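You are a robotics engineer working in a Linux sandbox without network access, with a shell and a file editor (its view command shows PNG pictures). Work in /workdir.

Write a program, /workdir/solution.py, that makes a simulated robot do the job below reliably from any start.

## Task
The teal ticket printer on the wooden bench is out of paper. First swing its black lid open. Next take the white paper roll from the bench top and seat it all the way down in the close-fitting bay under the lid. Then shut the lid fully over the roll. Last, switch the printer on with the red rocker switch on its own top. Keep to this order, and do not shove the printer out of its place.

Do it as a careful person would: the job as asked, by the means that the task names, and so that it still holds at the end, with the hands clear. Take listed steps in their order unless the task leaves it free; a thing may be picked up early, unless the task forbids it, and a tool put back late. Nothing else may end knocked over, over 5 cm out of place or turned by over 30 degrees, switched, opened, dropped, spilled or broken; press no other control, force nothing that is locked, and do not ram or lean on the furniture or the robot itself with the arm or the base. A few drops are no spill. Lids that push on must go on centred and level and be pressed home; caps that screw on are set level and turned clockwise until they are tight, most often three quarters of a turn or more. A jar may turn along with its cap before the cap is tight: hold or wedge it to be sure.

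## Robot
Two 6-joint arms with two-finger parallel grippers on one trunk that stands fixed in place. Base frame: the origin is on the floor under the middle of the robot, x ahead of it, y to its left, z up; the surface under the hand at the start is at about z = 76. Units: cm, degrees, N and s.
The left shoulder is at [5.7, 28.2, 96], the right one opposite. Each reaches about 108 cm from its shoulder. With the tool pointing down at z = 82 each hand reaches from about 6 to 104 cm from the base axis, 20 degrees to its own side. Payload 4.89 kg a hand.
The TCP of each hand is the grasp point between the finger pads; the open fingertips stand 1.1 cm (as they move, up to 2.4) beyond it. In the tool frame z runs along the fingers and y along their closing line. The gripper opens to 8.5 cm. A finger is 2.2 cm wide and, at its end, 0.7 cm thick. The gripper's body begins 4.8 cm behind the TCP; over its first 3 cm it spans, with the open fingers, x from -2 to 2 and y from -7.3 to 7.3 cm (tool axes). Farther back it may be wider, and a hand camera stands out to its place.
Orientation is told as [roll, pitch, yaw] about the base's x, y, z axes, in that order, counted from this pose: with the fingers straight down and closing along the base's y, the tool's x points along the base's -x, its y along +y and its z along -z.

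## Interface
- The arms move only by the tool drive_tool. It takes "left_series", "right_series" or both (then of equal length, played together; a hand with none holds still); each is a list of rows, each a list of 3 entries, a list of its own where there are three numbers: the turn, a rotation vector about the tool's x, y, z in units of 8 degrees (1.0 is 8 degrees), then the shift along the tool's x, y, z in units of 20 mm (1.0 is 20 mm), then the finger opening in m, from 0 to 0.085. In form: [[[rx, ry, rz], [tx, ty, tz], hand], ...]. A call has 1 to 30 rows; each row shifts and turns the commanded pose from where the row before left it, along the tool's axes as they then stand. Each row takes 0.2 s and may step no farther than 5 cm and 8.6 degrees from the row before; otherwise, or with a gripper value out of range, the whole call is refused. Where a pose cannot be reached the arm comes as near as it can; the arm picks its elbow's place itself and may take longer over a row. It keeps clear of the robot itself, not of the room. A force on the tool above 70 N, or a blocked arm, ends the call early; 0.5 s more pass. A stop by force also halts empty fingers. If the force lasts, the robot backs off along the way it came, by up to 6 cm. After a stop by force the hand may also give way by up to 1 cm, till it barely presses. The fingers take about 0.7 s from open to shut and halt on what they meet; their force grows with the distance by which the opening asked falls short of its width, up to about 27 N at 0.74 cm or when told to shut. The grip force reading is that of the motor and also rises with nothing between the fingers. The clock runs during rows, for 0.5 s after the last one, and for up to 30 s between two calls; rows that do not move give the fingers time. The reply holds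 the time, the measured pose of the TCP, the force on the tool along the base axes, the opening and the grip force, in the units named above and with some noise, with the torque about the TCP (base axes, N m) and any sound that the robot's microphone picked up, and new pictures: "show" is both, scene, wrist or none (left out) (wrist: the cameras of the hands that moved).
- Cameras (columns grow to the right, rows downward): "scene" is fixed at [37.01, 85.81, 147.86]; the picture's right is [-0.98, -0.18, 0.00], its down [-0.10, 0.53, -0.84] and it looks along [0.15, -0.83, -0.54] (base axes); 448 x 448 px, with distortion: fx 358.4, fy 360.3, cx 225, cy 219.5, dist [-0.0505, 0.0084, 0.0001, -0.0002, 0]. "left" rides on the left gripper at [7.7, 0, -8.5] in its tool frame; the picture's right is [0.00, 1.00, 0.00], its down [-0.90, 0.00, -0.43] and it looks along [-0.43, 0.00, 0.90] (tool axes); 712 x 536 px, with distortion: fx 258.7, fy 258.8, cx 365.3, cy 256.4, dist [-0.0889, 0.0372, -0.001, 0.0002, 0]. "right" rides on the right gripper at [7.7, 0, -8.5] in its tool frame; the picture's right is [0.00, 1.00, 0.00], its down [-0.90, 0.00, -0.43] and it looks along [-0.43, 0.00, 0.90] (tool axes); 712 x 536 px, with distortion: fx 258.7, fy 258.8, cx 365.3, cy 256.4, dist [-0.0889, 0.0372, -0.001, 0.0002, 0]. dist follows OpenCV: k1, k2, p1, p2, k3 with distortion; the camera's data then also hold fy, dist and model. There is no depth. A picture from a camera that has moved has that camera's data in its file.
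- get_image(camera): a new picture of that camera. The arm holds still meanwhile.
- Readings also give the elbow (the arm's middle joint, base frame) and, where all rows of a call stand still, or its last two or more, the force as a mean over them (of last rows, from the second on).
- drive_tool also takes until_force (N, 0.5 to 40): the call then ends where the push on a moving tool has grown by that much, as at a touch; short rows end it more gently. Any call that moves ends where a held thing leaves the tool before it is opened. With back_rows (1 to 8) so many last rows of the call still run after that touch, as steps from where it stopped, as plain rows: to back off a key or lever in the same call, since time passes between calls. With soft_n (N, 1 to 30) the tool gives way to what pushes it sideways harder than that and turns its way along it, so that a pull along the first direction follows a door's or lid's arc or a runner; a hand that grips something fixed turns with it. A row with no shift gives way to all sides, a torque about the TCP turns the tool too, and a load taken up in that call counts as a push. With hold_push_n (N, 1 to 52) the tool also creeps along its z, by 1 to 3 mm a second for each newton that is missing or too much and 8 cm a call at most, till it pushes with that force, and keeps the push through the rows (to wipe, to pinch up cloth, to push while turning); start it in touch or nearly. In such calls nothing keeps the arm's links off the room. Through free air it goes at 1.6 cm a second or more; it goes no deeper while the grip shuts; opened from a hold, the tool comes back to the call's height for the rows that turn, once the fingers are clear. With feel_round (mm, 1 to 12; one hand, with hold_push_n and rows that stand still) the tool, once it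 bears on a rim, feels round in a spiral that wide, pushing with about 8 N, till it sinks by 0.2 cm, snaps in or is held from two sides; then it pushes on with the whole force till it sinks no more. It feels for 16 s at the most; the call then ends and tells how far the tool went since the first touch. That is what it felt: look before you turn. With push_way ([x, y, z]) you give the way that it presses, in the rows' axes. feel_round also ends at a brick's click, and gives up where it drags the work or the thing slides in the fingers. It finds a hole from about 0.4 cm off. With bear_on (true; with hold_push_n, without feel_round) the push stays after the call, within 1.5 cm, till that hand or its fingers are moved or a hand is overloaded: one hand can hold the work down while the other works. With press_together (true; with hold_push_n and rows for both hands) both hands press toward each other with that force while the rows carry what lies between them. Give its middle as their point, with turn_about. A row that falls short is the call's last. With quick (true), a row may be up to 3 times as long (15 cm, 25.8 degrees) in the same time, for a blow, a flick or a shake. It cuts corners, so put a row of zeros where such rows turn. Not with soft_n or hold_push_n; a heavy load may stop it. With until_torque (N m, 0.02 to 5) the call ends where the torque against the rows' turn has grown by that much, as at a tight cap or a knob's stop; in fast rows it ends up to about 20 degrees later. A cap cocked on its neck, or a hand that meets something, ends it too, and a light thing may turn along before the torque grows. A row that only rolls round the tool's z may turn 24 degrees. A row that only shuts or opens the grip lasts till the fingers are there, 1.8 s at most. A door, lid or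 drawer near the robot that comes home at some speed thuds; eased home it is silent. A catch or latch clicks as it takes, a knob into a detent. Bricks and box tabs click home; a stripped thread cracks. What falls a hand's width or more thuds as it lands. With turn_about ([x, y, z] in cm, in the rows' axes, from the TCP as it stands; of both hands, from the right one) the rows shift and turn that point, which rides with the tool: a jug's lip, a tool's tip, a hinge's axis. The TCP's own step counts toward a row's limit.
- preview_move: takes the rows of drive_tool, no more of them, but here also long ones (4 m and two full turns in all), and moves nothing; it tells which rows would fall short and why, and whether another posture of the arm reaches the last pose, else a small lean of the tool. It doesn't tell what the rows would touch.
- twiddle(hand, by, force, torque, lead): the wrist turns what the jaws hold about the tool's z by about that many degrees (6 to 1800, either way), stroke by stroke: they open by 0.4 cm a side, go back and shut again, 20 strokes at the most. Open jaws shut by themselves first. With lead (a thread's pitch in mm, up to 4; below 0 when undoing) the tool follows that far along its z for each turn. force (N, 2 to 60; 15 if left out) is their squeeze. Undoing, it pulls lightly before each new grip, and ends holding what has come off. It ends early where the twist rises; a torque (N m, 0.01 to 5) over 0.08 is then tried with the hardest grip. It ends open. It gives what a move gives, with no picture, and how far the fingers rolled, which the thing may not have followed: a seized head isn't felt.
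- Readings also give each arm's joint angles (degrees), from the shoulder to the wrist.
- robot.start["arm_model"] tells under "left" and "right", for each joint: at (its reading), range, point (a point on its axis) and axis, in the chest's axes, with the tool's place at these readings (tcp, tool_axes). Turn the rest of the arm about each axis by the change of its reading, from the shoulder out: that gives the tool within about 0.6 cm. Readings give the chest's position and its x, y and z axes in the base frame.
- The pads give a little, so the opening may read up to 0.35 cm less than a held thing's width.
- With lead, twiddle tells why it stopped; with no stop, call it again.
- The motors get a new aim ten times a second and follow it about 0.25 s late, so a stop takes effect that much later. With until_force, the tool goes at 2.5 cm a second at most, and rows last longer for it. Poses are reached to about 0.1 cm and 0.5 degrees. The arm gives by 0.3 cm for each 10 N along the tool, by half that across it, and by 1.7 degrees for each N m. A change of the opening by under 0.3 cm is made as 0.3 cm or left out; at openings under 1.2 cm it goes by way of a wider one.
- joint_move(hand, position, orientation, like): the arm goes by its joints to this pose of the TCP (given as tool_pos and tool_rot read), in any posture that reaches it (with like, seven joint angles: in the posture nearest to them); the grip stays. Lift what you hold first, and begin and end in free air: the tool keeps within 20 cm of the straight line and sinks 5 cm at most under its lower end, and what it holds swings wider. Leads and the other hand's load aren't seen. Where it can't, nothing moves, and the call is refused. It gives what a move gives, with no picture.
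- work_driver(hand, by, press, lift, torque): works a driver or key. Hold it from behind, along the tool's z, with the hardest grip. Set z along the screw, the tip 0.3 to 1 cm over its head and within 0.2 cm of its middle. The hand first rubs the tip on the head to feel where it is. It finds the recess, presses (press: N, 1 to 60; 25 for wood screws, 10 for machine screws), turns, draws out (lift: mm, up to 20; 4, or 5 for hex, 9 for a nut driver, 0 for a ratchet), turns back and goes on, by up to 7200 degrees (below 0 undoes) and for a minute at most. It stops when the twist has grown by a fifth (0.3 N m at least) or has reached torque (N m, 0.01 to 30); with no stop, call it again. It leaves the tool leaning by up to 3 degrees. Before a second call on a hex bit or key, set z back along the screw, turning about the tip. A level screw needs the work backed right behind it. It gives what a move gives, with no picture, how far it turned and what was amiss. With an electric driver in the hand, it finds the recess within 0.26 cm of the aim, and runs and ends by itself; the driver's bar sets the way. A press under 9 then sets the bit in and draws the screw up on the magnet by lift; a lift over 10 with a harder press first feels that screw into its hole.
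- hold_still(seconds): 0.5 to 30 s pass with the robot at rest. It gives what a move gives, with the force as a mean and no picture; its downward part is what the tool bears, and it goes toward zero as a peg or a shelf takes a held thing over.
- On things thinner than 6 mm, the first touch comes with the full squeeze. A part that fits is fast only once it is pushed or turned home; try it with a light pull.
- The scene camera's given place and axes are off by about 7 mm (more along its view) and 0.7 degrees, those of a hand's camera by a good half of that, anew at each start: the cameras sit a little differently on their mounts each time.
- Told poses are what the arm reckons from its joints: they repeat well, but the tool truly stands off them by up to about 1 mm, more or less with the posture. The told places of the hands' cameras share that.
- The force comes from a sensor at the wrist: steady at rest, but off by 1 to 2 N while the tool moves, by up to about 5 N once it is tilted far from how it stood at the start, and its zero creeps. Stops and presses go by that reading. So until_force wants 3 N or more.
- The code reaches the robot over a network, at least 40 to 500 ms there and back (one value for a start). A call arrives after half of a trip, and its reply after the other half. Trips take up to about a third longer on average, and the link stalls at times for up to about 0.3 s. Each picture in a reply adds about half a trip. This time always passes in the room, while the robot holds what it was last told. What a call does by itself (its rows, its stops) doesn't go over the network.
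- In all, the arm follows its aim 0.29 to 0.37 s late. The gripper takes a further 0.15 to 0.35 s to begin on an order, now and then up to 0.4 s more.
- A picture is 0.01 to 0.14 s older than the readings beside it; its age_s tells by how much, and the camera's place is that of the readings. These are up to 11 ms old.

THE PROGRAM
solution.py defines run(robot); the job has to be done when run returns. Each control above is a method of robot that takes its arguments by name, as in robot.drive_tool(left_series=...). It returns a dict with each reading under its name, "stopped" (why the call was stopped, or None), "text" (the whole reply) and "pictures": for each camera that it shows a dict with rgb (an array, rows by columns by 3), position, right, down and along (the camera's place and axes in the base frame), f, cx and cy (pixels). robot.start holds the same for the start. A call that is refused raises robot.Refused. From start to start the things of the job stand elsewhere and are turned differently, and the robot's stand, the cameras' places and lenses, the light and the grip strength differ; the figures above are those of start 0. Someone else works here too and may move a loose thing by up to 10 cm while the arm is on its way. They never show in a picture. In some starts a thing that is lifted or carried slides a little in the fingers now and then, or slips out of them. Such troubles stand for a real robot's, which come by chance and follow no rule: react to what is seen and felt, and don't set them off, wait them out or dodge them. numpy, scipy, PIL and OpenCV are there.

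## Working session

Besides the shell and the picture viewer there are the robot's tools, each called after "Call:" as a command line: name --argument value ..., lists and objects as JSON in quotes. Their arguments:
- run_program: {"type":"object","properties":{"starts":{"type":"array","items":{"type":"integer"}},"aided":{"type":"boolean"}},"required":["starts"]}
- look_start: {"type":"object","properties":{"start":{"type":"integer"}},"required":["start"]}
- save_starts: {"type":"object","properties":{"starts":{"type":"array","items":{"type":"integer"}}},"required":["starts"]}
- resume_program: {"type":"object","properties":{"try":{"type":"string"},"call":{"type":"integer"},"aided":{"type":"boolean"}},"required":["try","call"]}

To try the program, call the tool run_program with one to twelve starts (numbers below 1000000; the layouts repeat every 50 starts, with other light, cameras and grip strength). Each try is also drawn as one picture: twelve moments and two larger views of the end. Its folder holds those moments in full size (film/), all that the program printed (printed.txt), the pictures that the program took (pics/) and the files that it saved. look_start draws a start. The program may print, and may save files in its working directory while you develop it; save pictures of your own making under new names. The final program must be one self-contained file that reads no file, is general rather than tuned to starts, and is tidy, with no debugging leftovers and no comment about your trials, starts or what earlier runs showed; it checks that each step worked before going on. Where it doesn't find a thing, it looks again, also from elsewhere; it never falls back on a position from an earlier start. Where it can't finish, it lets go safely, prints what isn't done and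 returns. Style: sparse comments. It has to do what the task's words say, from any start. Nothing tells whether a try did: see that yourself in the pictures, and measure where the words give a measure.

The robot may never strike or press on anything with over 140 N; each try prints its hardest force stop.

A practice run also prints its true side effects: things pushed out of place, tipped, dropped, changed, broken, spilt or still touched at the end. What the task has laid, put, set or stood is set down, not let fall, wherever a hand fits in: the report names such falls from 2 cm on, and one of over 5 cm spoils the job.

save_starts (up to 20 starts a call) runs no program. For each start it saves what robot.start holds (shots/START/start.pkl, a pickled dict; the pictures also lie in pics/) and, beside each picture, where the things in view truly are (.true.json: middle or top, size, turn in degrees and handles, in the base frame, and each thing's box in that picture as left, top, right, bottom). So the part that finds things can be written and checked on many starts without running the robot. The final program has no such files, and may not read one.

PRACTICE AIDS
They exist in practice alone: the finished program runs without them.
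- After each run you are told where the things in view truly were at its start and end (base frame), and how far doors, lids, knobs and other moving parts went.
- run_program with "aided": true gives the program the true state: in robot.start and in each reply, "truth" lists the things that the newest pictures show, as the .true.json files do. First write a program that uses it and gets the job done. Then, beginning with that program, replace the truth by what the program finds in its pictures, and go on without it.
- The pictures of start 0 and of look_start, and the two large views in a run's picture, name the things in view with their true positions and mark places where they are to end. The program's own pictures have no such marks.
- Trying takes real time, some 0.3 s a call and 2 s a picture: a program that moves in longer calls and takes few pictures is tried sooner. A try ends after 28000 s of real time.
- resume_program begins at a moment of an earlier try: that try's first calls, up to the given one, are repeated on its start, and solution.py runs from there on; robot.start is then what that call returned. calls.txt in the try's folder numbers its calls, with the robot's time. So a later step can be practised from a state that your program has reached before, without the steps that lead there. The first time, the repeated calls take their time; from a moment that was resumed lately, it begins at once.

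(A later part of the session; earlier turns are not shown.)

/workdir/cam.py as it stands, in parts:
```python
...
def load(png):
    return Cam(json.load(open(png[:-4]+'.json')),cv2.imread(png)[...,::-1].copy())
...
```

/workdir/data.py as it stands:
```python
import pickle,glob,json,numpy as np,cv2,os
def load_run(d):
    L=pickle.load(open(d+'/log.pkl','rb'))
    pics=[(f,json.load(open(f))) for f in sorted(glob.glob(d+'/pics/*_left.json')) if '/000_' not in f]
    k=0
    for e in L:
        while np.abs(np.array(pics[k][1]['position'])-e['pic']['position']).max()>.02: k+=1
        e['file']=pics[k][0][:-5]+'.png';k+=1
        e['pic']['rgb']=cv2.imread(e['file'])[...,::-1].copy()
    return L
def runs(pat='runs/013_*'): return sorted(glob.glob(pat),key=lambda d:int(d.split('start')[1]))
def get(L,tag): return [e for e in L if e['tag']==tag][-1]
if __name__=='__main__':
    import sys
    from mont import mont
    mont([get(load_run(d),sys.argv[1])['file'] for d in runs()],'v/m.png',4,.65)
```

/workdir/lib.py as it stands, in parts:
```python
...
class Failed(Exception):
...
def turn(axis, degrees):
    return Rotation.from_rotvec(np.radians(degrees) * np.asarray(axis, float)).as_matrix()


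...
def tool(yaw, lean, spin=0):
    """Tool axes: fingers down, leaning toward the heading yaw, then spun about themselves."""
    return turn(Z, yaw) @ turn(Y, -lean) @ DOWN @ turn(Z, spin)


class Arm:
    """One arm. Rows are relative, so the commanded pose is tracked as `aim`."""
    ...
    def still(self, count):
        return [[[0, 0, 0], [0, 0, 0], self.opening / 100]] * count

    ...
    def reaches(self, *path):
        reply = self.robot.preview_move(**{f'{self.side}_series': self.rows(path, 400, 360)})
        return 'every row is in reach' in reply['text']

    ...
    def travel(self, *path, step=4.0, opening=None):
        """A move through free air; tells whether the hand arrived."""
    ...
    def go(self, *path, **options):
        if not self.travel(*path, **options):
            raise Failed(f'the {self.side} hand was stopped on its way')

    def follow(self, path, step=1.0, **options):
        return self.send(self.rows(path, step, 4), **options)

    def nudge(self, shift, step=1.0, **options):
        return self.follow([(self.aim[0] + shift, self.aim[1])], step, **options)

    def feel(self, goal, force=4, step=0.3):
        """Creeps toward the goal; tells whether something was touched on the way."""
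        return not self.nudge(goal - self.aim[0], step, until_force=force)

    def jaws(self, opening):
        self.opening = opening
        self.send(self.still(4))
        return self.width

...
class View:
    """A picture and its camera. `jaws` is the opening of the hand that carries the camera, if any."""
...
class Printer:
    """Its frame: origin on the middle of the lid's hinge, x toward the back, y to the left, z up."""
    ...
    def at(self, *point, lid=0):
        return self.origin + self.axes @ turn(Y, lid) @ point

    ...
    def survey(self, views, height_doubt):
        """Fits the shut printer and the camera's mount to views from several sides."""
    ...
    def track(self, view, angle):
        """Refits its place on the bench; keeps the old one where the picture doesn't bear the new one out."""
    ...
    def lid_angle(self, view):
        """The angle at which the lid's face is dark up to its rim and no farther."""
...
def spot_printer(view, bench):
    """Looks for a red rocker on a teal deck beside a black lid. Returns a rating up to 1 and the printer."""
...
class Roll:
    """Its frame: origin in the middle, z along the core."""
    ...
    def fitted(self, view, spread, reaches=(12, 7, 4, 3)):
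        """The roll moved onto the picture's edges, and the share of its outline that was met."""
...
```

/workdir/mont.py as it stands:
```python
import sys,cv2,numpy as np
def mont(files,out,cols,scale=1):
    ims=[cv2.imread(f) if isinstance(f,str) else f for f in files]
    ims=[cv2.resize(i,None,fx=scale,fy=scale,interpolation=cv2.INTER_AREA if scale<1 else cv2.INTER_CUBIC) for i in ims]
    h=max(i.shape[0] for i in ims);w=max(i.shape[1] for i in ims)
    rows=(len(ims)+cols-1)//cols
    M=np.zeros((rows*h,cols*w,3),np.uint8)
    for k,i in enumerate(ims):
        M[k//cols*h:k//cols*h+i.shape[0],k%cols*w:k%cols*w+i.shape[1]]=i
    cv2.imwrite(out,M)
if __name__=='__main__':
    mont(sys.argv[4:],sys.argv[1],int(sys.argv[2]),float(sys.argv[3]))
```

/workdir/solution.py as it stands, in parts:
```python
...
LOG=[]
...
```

```bash
cd /workdir && cat > src/job.py <<'E'


LOOKOUTS = [((50, 20, 110), 0, 15), ((70, 15, 112), 0, 20), ((45, 10, 110), -80, 20),
            ((42, -18, 112), -70, 25), ((70, -12, 112), -30, 20), ((45, 35, 110), 50, 20)]
PARKING = [(np.array([55, -15, 120.0]), tool(30, 55)), (np.array([48, -12, 156.0]), tool(20, 60))]
LEFT_FLANK = np.array([6, 42, 0.0])
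OPEN = 97
LEAN = 25


def on_fingertip(point, axes):
    """The TCP's place when the lowest corner of the shut fingers is on the point."""
    return point - axes @ [-1.1 * np.sign(axes[2, 0]), 0, 2.4]


class Job:
    """The left hand does the work; the right one holds the printer down while its catch is pulled open."""

    def __init__(self, robot):
        self.robot = robot
        self.hand, self.helper = Arm(robot, 'left'), Arm(robot, 'right')
        self.mount = np.zeros(6)
        self.bench = 76.0
        self.printer = self.roll = self.grip = None

    # Looking

    def look(self, *path, **options):
        if path:
            self.hand.go(*path, **options)
        return View(self.hand.picture(), self.hand.width, self.mount)

    def views_around(self):
        yield View(self.robot.get_image(camera='scene')['pictures']['scene'])
        for pos, yaw, lean in LOOKOUTS:
            pose = np.array(pos, float), tool(yaw, lean)
            if self.hand.reaches(pose):
                yield self.look(pose, opening=8.5)

    def facing(self, lean):
        return tool(self.printer.yaw, lean, 180)

    def sideways(self, lean):
        return tool(self.printer.yaw - 90, lean)

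    def hub(self):
        """A pose over the printer from which the wrist can turn to all others."""
        return self.printer.at(-15, 0, 13), self.sideways(15)

    def inspect(self, *path):
        """Looks down on the printer from in front. Returns the view and the lid's angle."""
        view = self.look(*path, (self.printer.at(-15, 0, 18), self.facing(25)), opening=8.5)
        self.printer.track(view, self.printer.lid_angle(view)[0])
        return view, self.printer.lid_angle(view)[0]

    def find_printer(self):
        for view in self.views_around():
            rating, self.printer = spot_printer(view, self.bench)
            if rating > 0.3 and self.measure_printer():
                return
        raise Failed('the printer was not found')

    def measure_printer(self):
        front = self.printer.at(-17, 0, 11), tool(self.printer.yaw, 10)
        if not self.hand.reaches(front):
            return False
        views = [self.look(front)]
        rating, self.printer = spot_printer(views[0], self.bench)
        if rating < 0.3:
            return False
        printer = self.printer
        views.append(self.look((printer.at(-10, -3, 9), self.sideways(15))))
        views.append(self.look((printer.at(-18, 0, 11), self.facing(15))))
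        if printer.survey(views, 0.5)[1] < 0.6:
            self.hand.go(self.hub())
            return False
        printer.origin[2] += self.touch((-9.3, 0, 0.5), self.facing(15))
        self.hand.nudge(3 * Z)
        self.bench = printer.origin[2] - Printer.HINGE_HEIGHT
        self.mount, _ = printer.survey(views, 0.01)
        return True

    # Touching

    def touch(self, spot, axes):
        """Feels for a spot on the printer with shut fingers; returns how much higher it is than expected."""
        hand, pos = self.hand, on_fingertip(self.printer.at(*spot), axes)
        hand.go((pos + 4 * Z, axes), opening=0)
        hand.go((pos + 1.2 * Z, axes), step=1.5)
        if not hand.feel(pos - 1.5 * Z, 3, 0.2):
            raise Failed('the printer is not felt where it was seen')
        return hand.pos[2] - pos[2]

    def press(self, spot, axes, home):
        """Presses a spot harder and harder till a light touch finds it at most `home` higher than told."""
        hand, pos = self.hand, on_fingertip(self.printer.at(*spot), axes)
        forces = [6, 9, 12, 16, 22, 28, 34, 40]
        while self.touch(spot, axes) > home:
            if not forces:
                return False
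            while forces and hand.pos[2] > pos[2] + home:
                hand.nudge(-4 * Z, 0.2, until_force=forces.pop(0))
        return True

    # The lid

    def pinch(self, angle, back=0.0, up=0.0):
        """The pose that holds the lid's tab at this angle of the lid."""
        axes = self.facing(np.interp(angle, [40, OPEN], [15, 45]))
        return self.printer.at(-11.55, 0, 1.8, lid=angle) - axes @ [-0.6 - up, 0, 1.64 + back], axes

    def take_lid(self, angle):
        hand = self.hand
        if angle < 60:
            hand.go(self.pinch(angle, 3), opening=6, step=2)
            hand.follow([self.pinch(angle)], 0.5, until_force=6)
        else:
            hand.go(self.pinch(angle + 3, 5, 0.9), opening=6)
            hand.follow([self.pinch(angle + 3, 0, 0.9)], 0.5, until_force=6)
            hand.follow([self.pinch(angle - 5)], 0.4, until_force=8)
            angle -= 5
        return angle

    def swing_lid(self, start, end):
        angles = np.linspace(start, end, int(abs(end - start) / 3.5) + 2)[1:]
        self.hand.follow([self.pinch(angle) for angle in angles], 1.2)

    def hold_printer(self, force):
        helper, axes = self.helper, tool(self.printer.yaw + 40, 55)
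        pos = on_fingertip(self.printer.at(-16, 0.3, -0.6), axes)
        if helper.pos[2] > 140:
            helper.go(PARKING[0])
        helper.go((pos + 2 * Z - 10 * axes[:, 2], axes), opening=0)
        helper.go((pos + Z, axes), step=2)
        if not helper.feel(pos - Z):
            raise Failed('the printer is not felt where it was seen')
        helper.send(helper.still(5), hold_push_n=force, push_way=(axes.T @ -Z).tolist(), bear_on=True)

    def release_printer(self):
        helper = self.helper
        helper.nudge(5 * Z, 2)
        helper.aim = helper.pos, helper.axes
        helper.go((helper.pos - 15 * helper.axes[:, 2], helper.axes), *PARKING)

    def pull_catch(self):
        """Lifts the tab a degree at a time till the lid comes along. Returns its angle, or 0."""
        hand = self.hand
        for angle in range(1, 16):
            if not hand.follow([self.pinch(angle)]) or hand.width < 3.4:
                break
            if angle > 2 and hand.pos[2] > self.pinch(angle)[0][2] - 0.25:
                return angle
        return 0

    def open_lid(self):
        hand, angle = self.hand, 0
        for push in (25, 35, 45, 45):
            latched = angle < 3
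            angle = self.take_lid(0 if latched else angle)
            if latched:
                self.hold_printer(push)
            if abs(hand.jaws(0) - 4) < 0.5:
                angle = self.pull_catch() if latched else angle
                if angle:
                    self.swing_lid(angle, OPEN)
            hand.jaws(6)
            hand.nudge(hand.axes @ [0.7, 0, -2])
            if latched:
                self.release_printer()
            hand.aim = hand.pos, hand.axes
            _, angle = self.inspect((hand.pos - 4 * hand.axes[:, 2], hand.axes))
            if angle > OPEN - 5:
                return
        raise Failed('the lid does not open')

    def shut_lid(self):
        hand = self.hand
        angle = self.lid
        for _ in range(4):
            if angle > 8:
                angle = self.take_lid(angle)
                if abs(hand.jaws(0) - 4) < 0.5:
                    self.swing_lid(angle, 15)
                    self.swing_lid(15, 3.5)
                hand.jaws(6)
                hand.nudge(hand.axes @ [0.7, 0, -3])
                hand.aim = hand.pos, hand.axes
            elif self.press((-9.3, 0, 0.5), self.facing(15), 0.12):
                hand.nudge(4 * Z, 2)
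                return
            else:
                hand.nudge(4 * Z, 2)
            _, angle = self.inspect((hand.pos - 3 * hand.axes[:, 2], hand.axes))
        raise Failed('the lid does not shut')

    # The roll

    def on_bench(self, point):
        return 5 < point[0] < 115 and abs(point[1]) < 80

    def find_roll(self):
        for view in self.views_around():
            rating, roll = spot_roll(view, self.bench, self.on_bench)
            if rating > 0.55:
                return roll
        raise Failed('the roll was not found')

    def grasp_pose(self, roll):
        away = roll.centre - LEFT_FLANK
        heading = np.degrees(np.arctan2(away[1], away[0]))
        return roll.centre + turn(Z, heading) @ [-0.3, 0, 2.9], tool(heading, LEAN)

    def pick_roll(self, roll):
        """Closes in on the roll, looking again at each stage; tells whether it is in the hand."""
        hand, back = self.hand, 18
        for _ in range(10):
            pos, axes = self.grasp_pose(roll)
            if back:
                hand.go((pos - back * axes[:, 2], axes), opening=8.5)
            elif hand.feel(pos, 5, 0.5):
                break
            view = self.look()
            rating, seen = spot_roll(view, self.bench, lambda point: np.linalg.norm(point - roll.centre) < 16)
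            if rating < 0.55:
                break
            moved, roll = np.linalg.norm(seen.centre - roll.centre), seen
            if back == 0 and moved < 0.6:
                if abs(hand.jaws(0) - 6.3) < 0.35:
                    self.grip = (roll.centre - hand.pos) @ hand.axes, hand.axes.T @ roll.axes
                    return True
                hand.jaws(8.5)
                break
            if back < 18 and moved >= 0.6:
                hand.go((pos - 12 * axes[:, 2], axes), step=2)
                back = 18 if moved > 2 else 6
            else:
                back = {18: 6, 6: 0}[back]
        if hand.pos[2] < self.bench + 20:
            hand.go((hand.pos - 16 * hand.axes[:, 2], hand.axes), step=2)
        return False

    def held_roll(self, view):
        """Where the roll is in the hand, and how far it has slid; None if it is gone."""
        hand, (offset, axes) = self.hand, self.grip
        gripped = hand.pos + hand.axes @ offset
        fits = [Roll(gripped - slide * Z, hand.axes @ axes).fitted(view, Roll.LOOSE) for slide in (0, 0.7, 1.4, 2.1)]
        roll, share = max(fits, key=lambda fit: fit[1])
        return (roll, gripped[2] - roll.centre[2]) if share > 0.6 and hand.width > 5.5 else (None, None)

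    def carry_roll(self):
        hand, printer, axes = self.hand, self.printer, self.sideways(LEAN)
        lifted = hand.pos + 3.5 * Z
        if not hand.travel((lifted, hand.axes), step=1):
            return False
        if not hand.travel((np.r_[printer.at(-34, 0, 0)[:2], lifted[2]], axes), step=2.5):
            return False
        roll, slide = self.held_roll(self.look())
        if roll is None:
            return False
        over = printer.at(-6.9, 0.3, 8.5)
        if not hand.travel((printer.at(-27, 0.3, 8.5), axes), (over, axes), step=2):
            return False
        view = self.look()
        printer.track(view, self.lid)
        roll, slide = self.held_roll(view)
        if roll is None:
            return False
        seat = printer.at(-6.9, 0, -8.2 + Roll.HALF) + hand.pos - roll.centre
        hand.go((np.r_[seat[:2], hand.pos[2]], axes), step=1)
        hand.feel(seat - 1.5 * Z, 6, 0.4)
        hand.jaws(6.9)
        hand.feel(hand.aim[0] + 5 * Z, 6, 0.5)
        hand.aim = hand.pos, hand.axes
        hand.go((hand.pos + 3 * Z, hand.axes))
        return True

    def is_seated(self, view):
        middle = self.printer.at(-6.6, 0, -8.2 + 2 * Roll.HALF)
        rating, _ = spot_roll(view, self.printer.at(0, 0, -8.2)[2], lambda point: np.linalg.norm(point - middle) < 3)
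        return rating > 0.55

    def load_roll(self):
        hand = self.hand
        view, self.lid = self.inspect()
        for _ in range(6):
            hand.go(self.hub())
            if self.pick_roll(self.find_roll()):
                if not self.carry_roll():
                    hand.go((hand.pos + 12 * Z, hand.axes), opening=8.5)
                self.grip = None
                view, self.lid = self.inspect(self.hub())
                if self.is_seated(view):
                    return
        raise Failed('the roll could not be seated')

    # The switch

    def switch_on(self):
        axes = self.facing(30)
        deck = self.touch((-16.3, 0.5, -0.6), axes)
        self.hand.nudge(2.5 * Z)
        done = self.press((-14.4, 4, 0), axes, deck - 0.02)
        self.hand.nudge(4 * Z, 2)
        if not done:
            raise Failed('the rocker does not stay on')

    def stand_back(self):
        self.hand.aim = self.hand.pos, self.hand.axes
        _, angle = self.inspect()
        if angle > 3:
            raise Failed('the lid has come open again')

    def let_go(self):
        pass


def run(robot):
    job = Job(robot)
    steps = [('find the printer', job.find_printer), ('open the lid', job.open_lid),
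             ('seat the roll', job.load_roll), ('shut the lid', job.shut_lid),
             ('switch the printer on', job.switch_on), ('check the printer', job.stand_back)]
    for i, (_, step) in enumerate(steps):
        try:
            step()
        except (Failed, robot.Refused) as trouble:
            print(f'Stopped: {trouble}. Not done: {", ".join(name for name, _ in steps[i:])}.')
            job.let_go()
            return
    print('The roll is seated, the lid shut and the printer on.')
E
cat > src/debug.py <<'E'


# ---- practice-only logging ----
import pickle, sys, traceback, time
_F = open('dbg.txt', 'w'); LOG = []; TR = {}
np.set_printoptions(precision=2, suppress=True, linewidth=200)
def dbg(*a): print(*a, file=_F, flush=True)
def _chain():
    f, names = sys._getframe(2), []
    while f and len(names) < 6:
        if f.f_code.co_name not in ('wrapped', 'go', 'travel', 'follow', 'nudge', 'run', '_run', 'look'): names.append(f.f_code.co_name)
        if f.f_code.co_name == 'run': break
        f = f.f_back
    return '<'.join(names[:2])
_send = Arm.send
def send(s, rows, **o):
    ok = _send(s, rows, **o); r = s.reply; n = s.side
    ex = [l for l in r['text'].split('\n') if not l.startswith(('left_', 'right_', 'chest', 't:', 'left joints', 'right joints', 'stopped in row'))]
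    st = (r['stopped'] or '')
    st = 'TOUCH' if 'changed by as much' in st else st
    dbg(f"  {n[0]} {r['t']} {_chain()} p={r[n+'_tool_pos']} F={r[n+'_wrist_force']} w={r[n+'_grip_width']} e={(s.pos-s.aim[0]).round(2)} {o.get('until_force','')} {st}", ex or '')
    return ok
Arm.send = send
def picture(s):
    r = s.robot.get_image(camera=s.side); p = r['pictures'][s.side]
    T = {t['name']: t for t in r.get('truth') or []}
    LOG.append(dict(tag=_chain(), pic={k: v for k, v in p.items() if k != 'rgb'}, truth=T, pos=s.pos, axes=s.axes, width=s.width))
    dbg('PIC', len(LOG) - 1, _chain(), {k: (t['centre'], t.get('now', t.get('tilt'))) for k, t in T.items() if k in ('printer lid', 'ticket roll', 'printer switch')})
    return p
Arm.picture = picture
def _show(x):
    if isinstance(x, tuple): return '(' + ', '.join(_show(y) for y in x) + ')'
    if isinstance(x, Roll): return f'Roll{x.centre}{x.axes[:, 2]}'
    if isinstance(x, Printer): return f'Printer{x.origin} {x.yaw:.2f}'
    if isinstance(x, View): return 'view'
    if isinstance(x, (float, np.floating)): return f'{x:.2f}'
    return str(x)
def _wrap(fn, self_too=False):
    def wrapped(*a, **k):
        r = fn(*a, **k); dbg('=', fn.__name__, _show(r), _show(a[0]) if self_too else ''); return r
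    return wrapped
for _n in ('touch', 'press', 'pull_catch', 'inspect', 'pick_roll', 'held_roll', 'carry_roll', 'is_seated', 'measure_printer', 'open_lid', 'load_roll', 'shut_lid', 'switch_on'):
    if hasattr(Job, _n): setattr(Job, _n, _wrap(getattr(Job, _n)))
for _n in ('survey', 'track'): setattr(Printer, _n, _wrap(getattr(Printer, _n), True))
spot_roll = _wrap(spot_roll); spot_printer = _wrap(spot_printer)
_run = run
def run(robot):
    try: _run(robot)
    except Exception: dbg(traceback.format_exc()); raise
    finally: pickle.dump(LOG, open('log.pkl', 'wb'))
E
cat > mk.sh <<'E'
cd /workdir; cat src/core.py src/vision.py src/roll.py src/job.py > lib.py
if [ "$1" = final ]; then cp lib.py solution.py; else cat lib.py src/debug.py $1 > solution.py; fi
E
sh mk.sh && python -c "import lib"
```

```text
(no output)
```

Call:
run_program --starts '[2,19]' --aided true

```text
start 2: the program ran to its end; ended at 206 s after 127 calls; force stops 0; side effects: none; picture: runs/014_start2/film.png
truly, at the start (base frame, cm): printer lid middle [88.8, 14.6, 85.4], turned to -0.0 degrees (shut 0.0, open 100.0); ticket roll middle [32.9, -13.5, 79.4], turned -103.0 degrees; printer switch middle [79.0, 16.1, 85.0], turned to 9.0 degrees (shut 9.0, open -9.0); rubber stamp middle [67.0, -24.5, 79.9], turned 0.0 degrees; stock card middle [52.5, -20.0, 76.0], turned -87.0 degrees; ink pad middle [65.0, -13.0, 76.8], turned -90.0 degrees; turntable switch middle [76.9, -13.0, 78.8], turned to 9.0 degrees (shut 9.0, open -9.0); print key middle [80.9, 9.3, 84.9], slid to -0.0 (shut 0.0, open 0.2); small glitter penguin middle [34.1, -50.0, 88.6], turned -90.0 degrees; framed joy sign middle [73.6, -47.0, 77.5], turned -90.0 degrees
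truly, at the end (base frame, cm): printer lid middle [88.8, 14.7, 85.4], turned to -0.0 degrees (shut 0.0, open 100.0); ticket roll middle [88.0, 14.5, 80.6], turned -113.0 degrees; printer switch middle [79.1, 16.1, 85.0], turned to -9.0 degrees (shut 9.0, open -9.0); print key middle [80.9, 9.4, 84.9], slid to -0.0 (shut 0.0, open 0.2); ticket printer middle [84.7, 13.5, 80.4], turned -74.0 degrees; ticket printer plug middle [108.8, 13.5, 90.0], turned -90.0 degrees; ticket printer cord middle [102.4, 13.0, 80.8]; data cable middle [90.4, 32.3, 76.5]; turntable switch middle [76.9, -13.0, 78.8], turned to 9.0 degrees (shut 9.0, open -9.0); turntable plate middle [90.0, -13.0, 80.0], turned to -0.0 degrees (shut 0.0, open 360.0); display turntable middle [87.5, -13.0, 77.7], turned -90.0 degrees; ink pad middle [65.0, -13.0, 76.8], turned -90.0 degrees; price checker plug middle [108.8, 41.0, 90.0], turned -90.0 degrees; price checker switch middle [99.2, 45.5, 80.7], turned to 9.0 degrees (shut 9.0, open -9.0)
truly, parts that move: printer lid turns from 0 (shut) to 100 (open) degrees: -0 at the start, -0 to 100 on the way, -0 at the end; printer switch turns from 9 (shut) to -9 (open) degrees: 9 at the start, -9 to 9 on the way, -9 at the end; turntable switch turns from 9 (shut) to -9 (open) degrees: 9 at the start, 9 to 9 on the way, 9 at the end; print key slides from 0 (shut) to 2 (open) mm: -0 at the start, -0 to -0 on the way, -0 at the end; turntable plate turns from 0 (shut) to 360 (open) degrees: -0 at the start, -0 to -0 on the way, -0 at the end; price checker switch turns from 9 (shut) to -9 (open) degrees: 9 at the start, 9 to 9 on the way, 9 at the end
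The roll is seated, the lid shut and the printer on.

start 19: the program ran to its end; ended at 168 s after 124 calls; force stops 0; side effects: none; picture: runs/014_start19/film.png
truly, at the start (base frame, cm): printer lid middle [88.8, 19.6, 85.4], turned to -0.0 degrees (shut 0.0, open 100.0); ticket roll middle [38.3, 3.2, 79.4], turned -146.0 degrees; printer switch middle [79.0, 21.1, 85.0], turned to 9.0 degrees (shut 9.0, open -9.0); stock card middle [52.5, -15.0, 76.0], turned -87.0 degrees; ink pad middle [65.0, -8.0, 76.8], turned -90.0 degrees; price checker middle [88.5, 59.7, 99.5], turned -90.0 degrees; rubber stamp middle [67.0, -19.5, 79.9], turned 0.0 degrees
truly, at the end (base frame, cm): printer lid middle [88.8, 19.7, 85.4], turned to -0.0 degrees (shut 0.0, open 100.0); ticket roll middle [87.9, 19.3, 80.6], turned -169.0 degrees; printer switch middle [79.1, 21.1, 85.0], turned to -9.0 degrees (shut 9.0, open -9.0); print key middle [80.9, 14.4, 84.9], slid to -0.0 (shut 0.0, open 0.2); ticket printer middle [84.6, 18.5, 80.4], turned -74.0 degrees; ticket printer plug middle [108.8, 18.5, 90.0], turned -90.0 degrees; ticket printer cord middle [102.4, 18.1, 80.9]; data cable middle [90.4, 37.3, 76.5]; turntable switch middle [76.9, -8.0, 78.8], turned to 9.0 degrees (shut 9.0, open -9.0); turntable plate middle [90.0, -8.0, 80.0], turned to -0.0 degrees (shut 0.0, open 360.0); display turntable middle [87.5, -8.0, 77.7], turned -90.0 degrees; ink pad middle [65.0, -8.0, 76.8], turned -90.0 degrees; price checker plug middle [108.8, 46.0, 90.0], turned -90.0 degrees; price checker switch middle [99.2, 50.5, 80.7], turned to 9.0 degrees (shut 9.0, open -9.0)
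truly, parts that move: printer lid turns from 0 (shut) to 100 (open) degrees: -0 at the start, -0 to 96.9 on the way, -0 at the end; printer switch turns from 9 (shut) to -9 (open) degrees: 9 at the start, -9 to 9 on the way, -9 at the end; print key slides from 0 (shut) to 2 (open) mm: -0 at the start, -0 to -0 on the way, -0 at the end; turntable switch turns from 9 (shut) to -9 (open) degrees: 9 at the start, 9 to 9 on the way, 9 at the end; turntable plate turns from 0 (shut) to 360 (open) degrees: -0 at the start, -0 to -0 on the way, -0 at the end; price checker switch turns from 9 (shut) to -9 (open) degrees: 9 at the start, 9 to 9 on the way, 9 at the end
The roll is seated, the lid shut and the printer on.
```

```bash
cd /workdir && cut -c1-200 runs/014_start2/dbg.txt | head -75
```

```text
= spot_printer (0.88, Printer[94.85 16.15 85.4 ] 14.00) 
  l 3.8 measure_printer<find_printer p=[78.4, 12.06, 96.41] F=[0.1, 1.0, 0.7] w=8.53 e=[0.04 0.02 0.01]   
PIC 0 measure_printer<find_printer {'printer lid': ([88.8, 14.6, 85.4], -0.0), 'ticket roll': ([32.9, -13.5, 79.4], 0), 'printer switch': ([79.0, 16.1, 85.0], 9.0)}
= spot_printer (1.00, Printer[94.66 16.42 85.4 ] 16.00) 
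  l 8.3 measure_printer<find_printer p=[85.86, 10.83, 94.44] F=[-0.6, 1.2, 0.2] w=8.53 e=[-0.01  0.05  0.04]   
PIC 1 measure_printer<find_printer {'printer lid': ([88.8, 14.6, 85.4], -0.0), 'ticket roll': ([32.9, -13.5, 79.4], 0), 'printer switch': ([79.0, 16.1, 85.0], 9.0)}
  l 13.0 measure_printer<find_printer p=[77.36, 11.49, 96.41] F=[0.5, 0.0, 0.8] w=8.53 e=[0.01 0.03 0.01]   
PIC 2 measure_printer<find_printer {'printer lid': ([88.8, 14.6, 85.4], -0.0), 'ticket roll': ([32.9, -13.5, 79.4], 0), 'printer switch': ([79.0, 16.1, 85.0], 9.0)}
= survey ([ 0.03 -0.03  0.19  0.07 -0.04 -0.03], 0.93) Printer[94.78 16.2  84.93] 15.00
  l 15.7 touch<measure_printer p=[86.29, 13.84, 92.04] F=[-0.4, 0.3, 0.3] w=0.0 e=[ 0.07 -0.07  0.01]   
  l 17.7 touch<measure_printer p=[86.19, 13.92, 89.22] F=[0.2, 0.0, 1.0] w=0.0 e=[-0.03  0.01 -0.01]   
  l 19.8 feel<touch p=[86.17, 13.95, 88.54] F=[0.2, 0.1, 1.8] w=0.0 e=[0. 0. 0.] 3 TOUCH 
= touch 0.51 
  l 21.4 measure_printer<find_printer p=[86.16, 13.88, 91.53] F=[-0.3, -0.1, 0.3] w=0.0 e=[-0.01 -0.07 -0.01]   
= survey ([-0.05  0.28 -0.29  0.25  0.17 -0.2 ], 0.87) Printer[94.69 16.24 85.44] 15.21
= measure_printer True 
  l 23.5 take_lid<open_lid p=[82.91, 13.02, 91.87] F=[0.2, 0.8, 0.9] w=6.05 e=[-0.04 -0.03 -0.  ]   
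  l 25.8 take_lid<open_lid p=[83.72, 13.2, 88.94] F=[0.3, 0.4, 0.3] w=6.05 e=[ 0.02 -0.05 -0.03] 6  
  r 29.6 hold_printer<open_lid p=[73.71, 4.5, 94.88] F=[0.5, 0.0, 0.8] w=0.0 e=[-0.03 -0.01  0.03]   
  r 32.5 hold_printer<open_lid p=[78.38, 11.26, 88.13] F=[-0.1, -0.2, 0.4] w=0.0 e=[-0.03  0.02  0.02]   
  r 34.5 feel<hold_printer p=[78.42, 11.26, 87.13] F=[0.3, 1.4, 1.3] w=0.0 e=[0. 0. 0.] 4 TOUCH 
  r 36.4 hold_printer<open_lid p=[78.38, 11.22, 87.09] F=[-0.9, 0.6, 24.9] w=0.0 e=[-0.04 -0.04 -0.04]   
  l 38.5 jaws<open_lid p=[83.74, 13.22, 88.97] F=[-2.6, -0.5, 0.7] w=4.0 e=[ 0.04 -0.03 -0.  ]   
  l 39.7 pull_catch<open_lid p=[83.75, 13.23, 88.99] F=[-1.9, -1.4, -2.7] w=4.0 e=[ 0.02 -0.03 -0.19]   
  l 40.8 pull_catch<open_lid p=[83.77, 13.23, 89.2] F=[-2.3, -1.1, -4.8] w=4.0 e=[ 0.01 -0.04 -0.18]   
  l 42.0 pull_catch<open_lid p=[83.82, 13.24, 89.59] F=[-1.6, -1.4, 0.2] w=4.0 e=[ 0.02 -0.04  0.01]   
= pull_catch 3 
  l 48.3 swing_lid<open_lid p=[96.97, 16.91, 98.54] F=[-3.1, -0.5, 3.2] w=4.0 e=[-0.09  0.02  0.28]   
  l 50.5 jaws<open_lid p=[96.99, 16.95, 98.34] F=[0.7, 0.6, 3.7] w=6.08 e=[-0.07  0.06  0.08]   
  l 53.0 open_lid p=[96.24, 16.68, 100.18] F=[1.0, 0.5, 1.7] w=6.08 e=[0.06 0.03 0.01]   
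  r 54.5 release_printer<open_lid p=[78.44, 11.26, 90.69] F=[0.3, -0.2, 0.5] w=0.0 e=[ 0.02  0.   -1.44]   
  r 60.6 release_printer<open_lid p=[47.79, -11.67, 155.98] F=[0.4, -0.1, 0.8] w=0.0 e=[-0.21  0.33 -0.02]   
  l 64.4 inspect<open_lid p=[80.22, 12.25, 103.32] F=[0.6, 0.6, 0.7] w=8.53 e=[ 0.   -0.06 -0.12]   
PIC 3 inspect<open_lid {'printer lid': ([95.5, 16.5, 91.5], 96.1), 'ticket roll': ([32.9, -13.5, 79.4], 0), 'printer switch': ([79.1, 16.1, 85.0], 9.0)}
= track 1.00 Printer[94.68 16.39 85.44] 15.66
= inspect (view, 96) 
= open_lid None 
  l 66.7 inspect<load_roll p=[80.25, 12.35, 103.53] F=[0.1, 0.4, 0.8] w=8.53 e=[0.01 0.01 0.09]   
PIC 4 inspect<load_roll {'printer lid': ([95.5, 16.5, 91.5], 96.1), 'ticket roll': ([32.9, -13.5, 79.4], 0), 'printer switch': ([79.1, 16.1, 85.0], 9.0)}
= track 1.00 Printer[94.65 16.33 85.44] 15.66
= inspect (view, 95) 
  l 71.4 load_roll p=[80.2, 12.26, 98.41] F=[0.4, 1.3, 0.2] w=8.53 e=[-0.01 -0.02 -0.03]   
= spot_roll (0.86, Roll[ 32.99 -12.52  79.44][-0. -0.  1.]) 
  l 76.3 pick_roll<load_roll p=[29.49, -5.51, 98.64] F=[0.6, 2.1, 0.3] w=8.53 e=[ 0.01 -0.07 -0.01]   
PIC 5 pick_roll<load_roll {'printer lid': ([95.5, 16.5, 91.5], 96.1), 'ticket roll': ([32.9, -13.5, 79.4], 0), 'printer switch': ([79.1, 16.1, 85.0], 9.0)}
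= spot_roll (1.00, Roll[ 32.8  -13.46  79.44][-0.  0.  1.]) 
  l 79.3 pick_roll<load_roll p=[31.55, -10.95, 87.76] F=[0.4, 1.5, -0.4] w=8.53 e=[-0.01 -0.04 -0.01]   
PIC 6 pick_roll<load_roll {'printer lid': ([95.5, 16.5, 91.5], 96.1), 'ticket roll': ([32.9, -13.5, 79.4], 0), 'printer switch': ([79.1, 16.1, 85.0], 9.0)}
= spot_roll (1.00, Roll[ 32.84 -13.43  79.51][-0.  0.  1.]) 
  l 83.1 feel<pick_roll p=[32.74, -13.16, 82.45] F=[0.9, 2.5, -0.1] w=8.53 e=[ 0.03 -0.    0.04] 5  
PIC 7 pick_roll<load_roll {'printer lid': ([95.5, 16.5, 91.5], 96.1), 'ticket roll': ([32.9, -13.5, 79.4], 0), 'printer switch': ([79.1, 16.1, 85.0], 9.0)}
= spot_roll (0.95, Roll[ 32.86 -13.42  79.6 ][-0.  0.  1.]) 
  l 86.0 jaws<pick_roll p=[32.75, -13.15, 82.46] F=[1.5, 1.9, 0.3] w=6.26 e=[0.04 0.01 0.05]   
= pick_roll True 
  l 88.4 carry_roll<load_roll p=[32.72, -13.13, 86.04] F=[0.2, 2.3, -1.8] w=6.26 e=[-0.03  0.02  0.08]   
  l 93.0 carry_roll<load_roll p=[62.03, 7.0, 86.01] F=[0.3, 1.6, -1.5] w=6.26 e=[ 0.12 -0.15  0.05]   
PIC 8 carry_roll<load_roll {'printer lid': ([95.5, 16.5, 91.5], 96.1), 'ticket roll': ([62.1, 6.6, 82.9], 0), 'printer switch': ([79.1, 16.1, 85.0], 9.0)}
= held_roll (Roll[62.13  6.72 83.14][-0.   -0.01  1.  ], 0.01) 
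  l 98.5 carry_roll<load_roll p=[87.99, 14.64, 93.96] F=[0.0, 1.6, -1.8] w=6.26 e=[ 0.06 -0.12  0.02]   
PIC 9 carry_roll<load_roll {'printer lid': ([95.5, 16.5, 91.5], 96.1), 'ticket roll': ([88.1, 14.3, 90.9], 1), 'printer switch': ([79.1, 16.1, 85.0], 9.0)}
= track 0.82 Printer[94.68 16.39 85.44] 15.59
= held_roll (Roll[88.09 14.42 91.13][-0.   -0.01  1.  ], -0.04) 
  l 100.7 carry_roll<load_roll p=[87.98, 14.71, 93.95] F=[0.2, 1.3, -1.8] w=6.26 e=[ 0.05 -0.05 -0.01]   
  l 107.2 feel<carry_roll p=[87.89, 14.8, 83.66] F=[0.0, 2.2, 1.0] w=6.26 e=[0. 0. 0.] 6 TOUCH 
  l 110.0 jaws<carry_roll p=[87.88, 14.81, 83.66] F=[0.1, 2.2, 0.4] w=6.95 e=[-0.01  0.01  0.  ]   
  l 113.0 feel<carry_roll p=[87.89, 14.76, 88.64] F=[0.2, 1.8, -0.5] w=6.95 e=[ 0.   -0.04 -0.02] 6  
  l 114.8 carry_roll<load_roll p=[87.92, 14.77, 91.66] F=[0.3, 0.8, -0.2] w=6.95 e=[0.03 0.01 0.02]   
= carry_roll True 
  l 119.6 inspect<load_roll p=[80.26, 12.32, 103.44] F=[-1.4, -0.1, 0.5] w=8.53 e=[ 0.03 -0.04  0.  ]   
PIC 10 inspect<load_roll {'printer lid': ([95.9, 16.6, 91.5], 100.0), 'ticket roll': ([88.0, 14.5, 80.6], 0), 'printer switch': ([79.1, 16.1, 85.0], 9.0)}
= track 1.00 Printer[94.73 16.34 85.44] 15.50
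= inspect (view, 99) 
= spot_roll (0.95, Roll[87.84 14.46 80.65][-0. -0.  1.]) 
= is_seated True 
= load_roll None 
```

View /workdir/runs/014_start2/film.png

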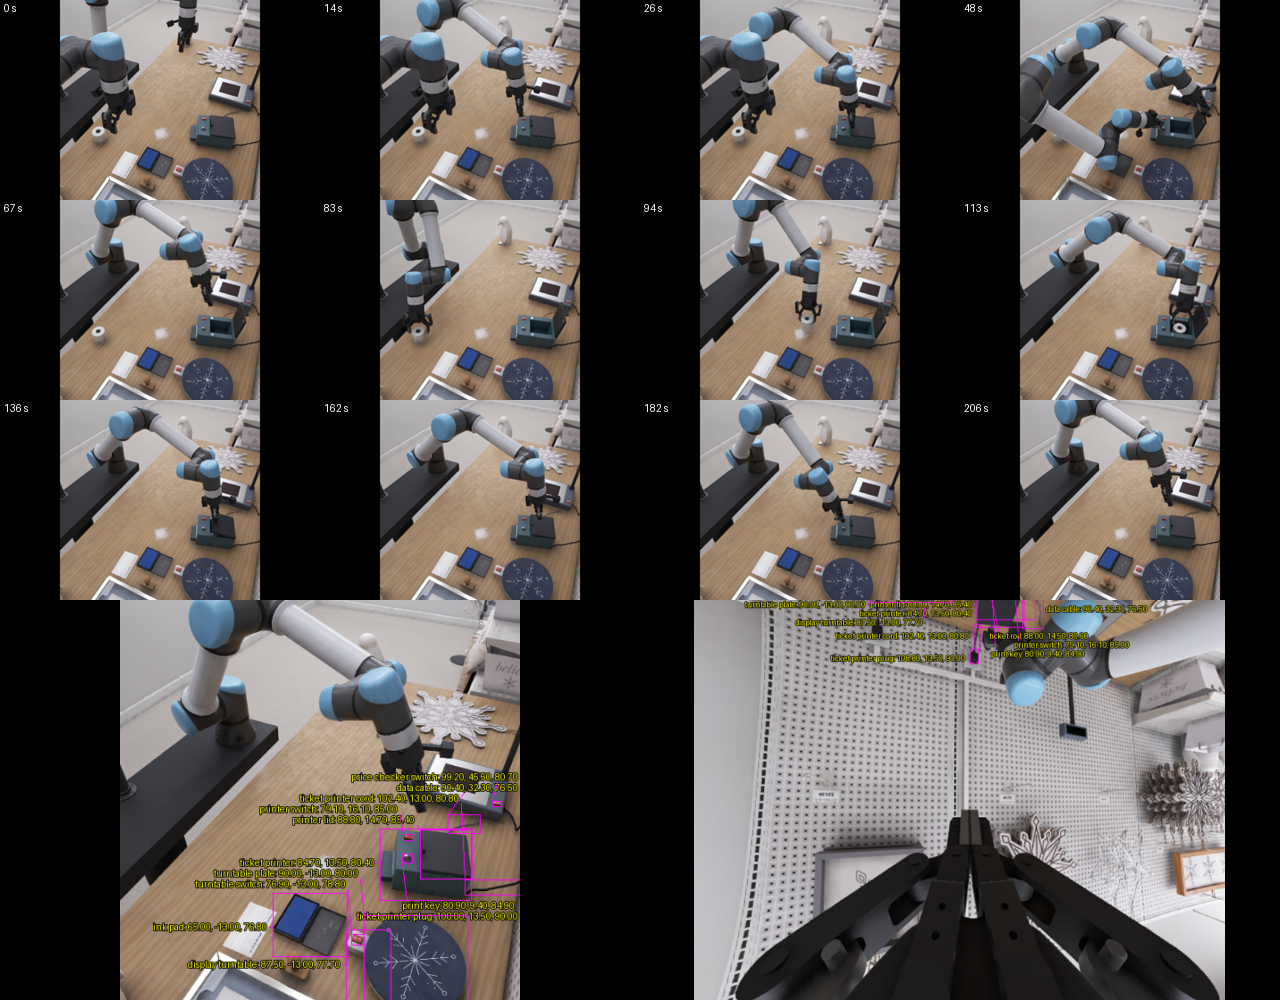

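```bash
cd /workdir && cut -c1-170 runs/014_start2/dbg.txt | tail -n +76; python -c "
from data import *
for d in runs():
    L=pickle.load(open(d+'/log.pkl','rb'));print(d[9:],[round(get(L,t)['truth']['printer lid']['now'],1) for t in ('front','over','seat','E','front2','hook') if 'printer lid' in get(L,t)['truth']],end='; ')"
```

```text
  l 122.7 take_lid<shut_lid p=[95.24, 16.48, 102.09] F=[-0.2, -0.3, 1.6] w=6.05 e=[ 0.    0.   -0.02]   
  l 125.7 take_lid<shut_lid p=[98.66, 17.37, 98.5] F=[0.7, 0.8, 2.0] w=6.05 e=[ 0.02 -0.05 -0.08] 6  
  l 127.8 take_lid<shut_lid p=[96.54, 16.82, 98.45] F=[0.7, 0.5, 2.9] w=6.05 e=[-0.03 -0.03  0.01] 8  
  l 130.0 jaws<shut_lid p=[96.56, 16.82, 98.43] F=[1.2, 1.3, 4.1] w=4.0 e=[-0.01 -0.03 -0.01]   
  l 135.5 swing_lid<shut_lid p=[84.71, 13.5, 91.78] F=[6.2, 2.3, 0.0] w=4.0 e=[ 0.13 -0.02 -0.12]   
  l 137.3 swing_lid<shut_lid p=[84.15, 13.36, 89.82] F=[8.2, 4.3, 2.7] w=4.0 e=[0.28 0.03 0.14]   
  l 140.2 jaws<shut_lid p=[84.15, 13.37, 89.86] F=[0.0, -0.1, 0.2] w=6.05 e=[0.28 0.04 0.18]   
  l 142.0 shut_lid p=[83.78, 13.21, 92.7] F=[-0.4, 0.3, 0.0] w=6.05 e=[ 0.04 -0.09 -0.05]   
  l 144.4 inspect<shut_lid p=[80.26, 12.42, 103.5] F=[-0.1, 0.6, 0.6] w=8.53 e=[-0.01  0.09  0.06]   
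PIC 11 inspect<shut_lid {'printer lid': ([88.8, 14.7, 85.7], 2.5), 'ticket roll': ([88.0, 14.5, 80.6], 0), 'printer switch': ([79.0, 16.1, 85.0], 9.0)}
= track 1.00 Printer[94.68 16.36 85.44] 15.71
= inspect (view, 9) 
  l 147.8 take_lid<shut_lid p=[83.36, 13.17, 93.66] F=[-0.5, 0.2, -0.2] w=6.05 e=[-0.01 -0.01  0.  ]   
  l 150.2 take_lid<shut_lid p=[84.13, 13.38, 90.78] F=[-0.4, -0.1, 0.1] w=6.05 e=[ 0.02 -0.01  0.02] 6  
  l 152.7 jaws<shut_lid p=[84.12, 13.36, 90.81] F=[-0.8, -0.2, 1.4] w=0.0 e=[ 0.01 -0.03  0.05]   
  l 155.0 jaws<shut_lid p=[84.1, 13.38, 90.73] F=[-0.7, 0.4, 0.6] w=6.01 e=[-0.01 -0.01 -0.03]   
  l 156.8 shut_lid p=[84.0, 13.35, 93.85] F=[-0.9, 0.5, -0.5] w=6.01 e=[-0.01 -0.01  0.01]   
  l 159.0 inspect<shut_lid p=[80.29, 12.25, 103.47] F=[-0.4, 0.6, 0.2] w=8.53 e=[ 0.05 -0.05  0.03]   
PIC 12 inspect<shut_lid {'printer lid': ([88.8, 14.7, 85.7], 2.5), 'ticket roll': ([88.0, 14.5, 80.6], 0), 'printer switch': ([79.1, 16.1, 85.0], 9.0)}
= track 0.95 Printer[94.69 16.42 85.44] 15.81
= inspect (view, 5) 
  l 161.9 touch<press p=[86.19, 14.05, 92.46] F=[-0.2, 0.2, 0.0] w=0.0 e=[ 0.02  0.04 -0.08]   
  l 164.0 touch<press p=[86.13, 14.0, 89.79] F=[-0.4, 0.1, 0.8] w=0.0 e=[-0.04 -0.01  0.05]   
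  l 166.3 feel<touch p=[86.13, 14.0, 88.92] F=[0.0, 0.1, 1.3] w=0.0 e=[0. 0. 0.] 3 TOUCH 
= touch 0.38 
  l 167.9 press<shut_lid p=[86.13, 14.0, 88.9] F=[0.2, -0.5, 2.7] w=0.0 e=[0. 0. 0.] 6 TOUCH 
  l 170.0 press<shut_lid p=[86.1, 13.98, 88.53] F=[-0.4, 0.1, 1.5] w=0.0 e=[0. 0. 0.] 9 TOUCH ['heard: click']
  l 172.0 touch<press p=[86.22, 14.02, 92.51] F=[-0.5, 0.5, 0.3] w=0.0 e=[ 0.05  0.01 -0.03]   
  l 174.1 touch<press p=[86.21, 14.04, 89.77] F=[-0.8, -0.5, 0.3] w=0.0 e=[0.04 0.03 0.03]   
  l 176.7 feel<touch p=[86.2, 14.05, 88.51] F=[0.2, 0.4, 1.3] w=0.0 e=[0. 0. 0.] 3 TOUCH 
= touch -0.03 
= press True 
  l 178.1 shut_lid p=[86.17, 14.06, 92.49] F=[0.2, -0.2, 0.1] w=0.0 e=[-0.03  0.01 -0.02]   
= shut_lid None 
  l 180.3 touch<switch_on p=[78.62, 12.35, 91.47] F=[0.2, -0.1, 0.1] w=0.0 e=[-0.02 -0.04  0.01]   
  l 182.3 touch<switch_on p=[78.66, 12.39, 88.61] F=[0.2, 0.7, 0.8] w=0.0 e=[ 0.02 -0.   -0.05]   
  l 184.9 feel<touch p=[78.65, 12.4, 87.45] F=[0.9, 0.3, 2.1] w=0.0 e=[0. 0. 0.] 3 TOUCH 
= touch -0.01 
  l 186.5 switch_on p=[78.63, 12.37, 89.94] F=[0.3, -0.2, -0.3] w=0.0 e=[-0.02 -0.03 -0.01]   
  l 188.5 touch<press p=[79.41, 16.27, 92.09] F=[-0.4, -0.1, 0.1] w=0.0 e=[-0.1  -0.01  0.03]   
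  l 190.5 touch<press p=[79.53, 16.25, 89.25] F=[0.5, 0.2, 0.6] w=0.0 e=[ 0.02 -0.03 -0.01]   
  l 192.8 feel<touch p=[79.54, 16.24, 88.15] F=[0.4, 0.3, 1.9] w=0.0 e=[0. 0. 0.] 3 TOUCH 
= touch 0.09 
  l 194.6 press<switch_on p=[79.62, 16.26, 87.92] F=[0.6, 0.5, 2.3] w=0.0 e=[0. 0. 0.] 6 TOUCH ['heard: click']
  l 196.6 touch<press p=[79.46, 16.29, 92.05] F=[0.5, 0.0, 0.3] w=0.0 e=[-0.05  0.01 -0.01]   
  l 198.6 touch<press p=[79.47, 16.28, 89.33] F=[-0.1, 0.3, 0.6] w=0.0 e=[-0.04  0.    0.07]   
  l 201.3 feel<touch p=[79.48, 16.29, 87.95] F=[0.7, 0.5, 2.4] w=0.0 e=[0. 0. 0.] 3 TOUCH 
= touch -0.11 
= press True 
  l 202.7 switch_on p=[79.55, 16.29, 91.9] F=[-0.5, 0.7, 0.7] w=0.0 e=[ 0.07  0.   -0.05]   
= switch_on None 
  l 205.1 inspect<stand_back p=[80.26, 12.41, 103.44] F=[-0.3, 0.2, 0.4] w=8.5 e=[-0.    0.07  0.  ]   
PIC 13 inspect<stand_back {'printer lid': ([88.8, 14.7, 85.4], -0.0), 'ticket roll': ([88.0, 14.5, 80.6], 0), 'printer switch': ([79.1, 16.1, 85.0], -9.0)}
= track 1.00 Printer[94.66 16.42 85.44] 15.86
= inspect (view, 2) 
start1 [96.4, 96.4, 96.4, 100.0, 100.0, 92.1]; start3 [96.4, 96.4, 96.4, 100.0, 100.0, 93.2]; start4 [95.9, 95.9, 95.9, 97.2, 97.2, 93.1]; start6 [97.0, 97.0, 97.0, 99.5, 99.5, 91.9]; start9 [96.8, 96.8, 96.8, 100.0, 100.0, 92.2]; start11 [96.4, 96.4, 96.4, 99.6, 99.6, 92.4]; start13 [96.7, 96.7, 96.7, 100.0, 100.0, 92.6]; start20 [96.6, 96.6, 96.6, 100.0, 100.0, 93.0]; start23 [96.5, 96.5, 96.5, 100.0, 100.0, 94.0]; start24 [96.3, 96.3, 96.3, 100.0, 100.0, 92.5]; start25 [97.1, 97.1, 97.1, 100.0, 100.0, 92.0]; start34 [96.3, 96.3, 96.3, 100.0, 100.0, 92.1]; 
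```

```bash
cd /workdir && for s in 1 3 4 6 9 11 13 20 23 24 25 34; do echo "$s: $(grep -A1 POP runs/013_start$s/printed.txt | sed 's/.*F=/F=/;s/g=.*err/e/;s/q=.*//' | tr '\n' ' ') | $(grep -A3 '^hook' runs/013_start$s/printed.txt | tail -2 | sed 's/.*F=/F=/;s/w=.*err/e/;s/q=.*//' | tr '\n' ' ')"; done; grep swing runs/014_start19/dbg.txt | cut -c1-150; python -c "
from data import *
import cv2
from mont import mont
L=load_run('runs/013_start3')
a=cv2.imread(get(L,'B')['file']);b=cv2.imread(get(L,'hook')['file']);c=cv2.imread(get(L,'C')['file']);d=cv2.imread(get(L,'D')['file'])
mont([a,b,c,d],'v/m.png',2,1)"
```

```text
1: POP 6 F=[-3.0, -4.2, 5.8] w=4.01 e=[-0.24 -0.1   0.23]   | F=[7.7, -2.0, -1.6] e=[ 0.18  0.01 -0.17]  F=[9.3, -1.9, 3.0] e=[0.31 0.01 0.1 ]  
3: POP 4 F=[-3.7, -0.9, 0.3] w=4.0 e=[-0.25 -0.05  0.27]   | F=[1.8, -1.2, 0.5] e=[0.01 0.06 0.03]  F=[4.5, 0.5, 1.1] e=[0.06 0.06 0.05]  
4: POP 4 F=[-2.5, -1.8, 0.5] w=4.0 e=[-0.19 -0.06  0.27]   | F=[4.1, -1.8, -0.7] e=[ 0.1  -0.02 -0.01]  F=[5.1, -1.4, 0.6] e=[ 0.17 -0.01  0.12]  
6: POP 3 F=[-1.9, 0.8, 4.8] w=4.0 e=[-0.18 -0.02  0.44]   | F=[6.4, 4.2, -1.0] e=[0.13 0.03 0.  ]  F=[9.2, 5.2, 2.2] e=[0.16 0.05 0.31]  
9: POP 5 F=[-3.7, -2.7, 1.6] w=4.0 e=[-0.26 -0.06  0.37]   | F=[7.0, 2.2, -1.7] e=[ 0.16  0.05 -0.08]  F=[6.8, 3.9, 2.0] e=[0.24 0.06 0.12]  
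11: POP 3 F=[-2.8, -2.9, 5.5] w=4.01 e=[-0.17  0.    0.17]   | F=[3.7, 2.7, -1.1] e=[ 0.07  0.01 -0.04]  F=[7.9, 3.4, 2.0] e=[0.16 0.04 0.16]  
13: POP 4 F=[-1.5, -3.5, 4.3] w=3.99 e=[-0.27 -0.05  0.29]   | F=[3.8, 1.9, 0.6] e=[ 0.06 -0.03 -0.05]  F=[5.1, 3.3, 2.6] e=[0.15 0.02 0.12]  
20: POP 4 F=[-3.9, -4.3, 3.6] w=4.0 e=[-0.24 -0.03  0.25]   | F=[1.5, -2.3, 0.9] e=[ 0.04 -0.01  0.1 ]  F=[3.2, -1.8, 1.9] e=[ 0.09 -0.01  0.16]  
23: POP 4 F=[-2.9, -3.5, 1.4] w=4.0 e=[-0.29 -0.12  0.27]   | F=[-2.2, -0.5, 3.1] e=[-0.06 -0.02  0.18]  F=[-3.8, -0.8, 2.8] e=[-0.04 -0.04  0.11]  
24: POP 4 F=[-3.7, -3.8, 0.8] w=4.0 e=[-0.2  -0.06  0.3 ]   | F=[1.9, -1.4, -0.3] e=[0.13 0.03 0.08]  F=[4.0, -0.6, 1.9] e=[0.16 0.02 0.12]  
25: POP 5 F=[-5.0, 2.0, 5.5] w=3.99 e=[-0.17  0.01  0.42]   | F=[3.5, 2.1, -0.3] e=[0.13 0.09 0.  ]  F=[6.0, 2.7, 2.4] e=[0.19 0.11 0.17]  
34: POP 4 F=[-2.5, -0.9, 4.2] w=4.0 e=[-0.2  -0.02  0.26]   | F=[6.6, -1.5, 1.1] e=[ 0.15  0.03 -0.09]  F=[8.3, -1.6, 3.6] e=[0.22 0.03 0.12]  
  l 45.7 swing_lid<open_lid p=[96.67, 21.84, 98.71] F=[-2.4, -2.7, 4.7] w=4.0 e=[-0.27 -0.12  0.42]   
  l 120.9 swing_lid<shut_lid p=[84.5, 18.55, 91.99] F=[3.0, 1.9, -0.3] w=4.0 e=[ 0.02 -0.02  0.06]   
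  l 122.4 swing_lid<shut_lid p=[83.86, 18.36, 89.85] F=[3.2, 3.3, 1.8] w=4.0 e=[ 0.09 -0.01  0.14]   
```

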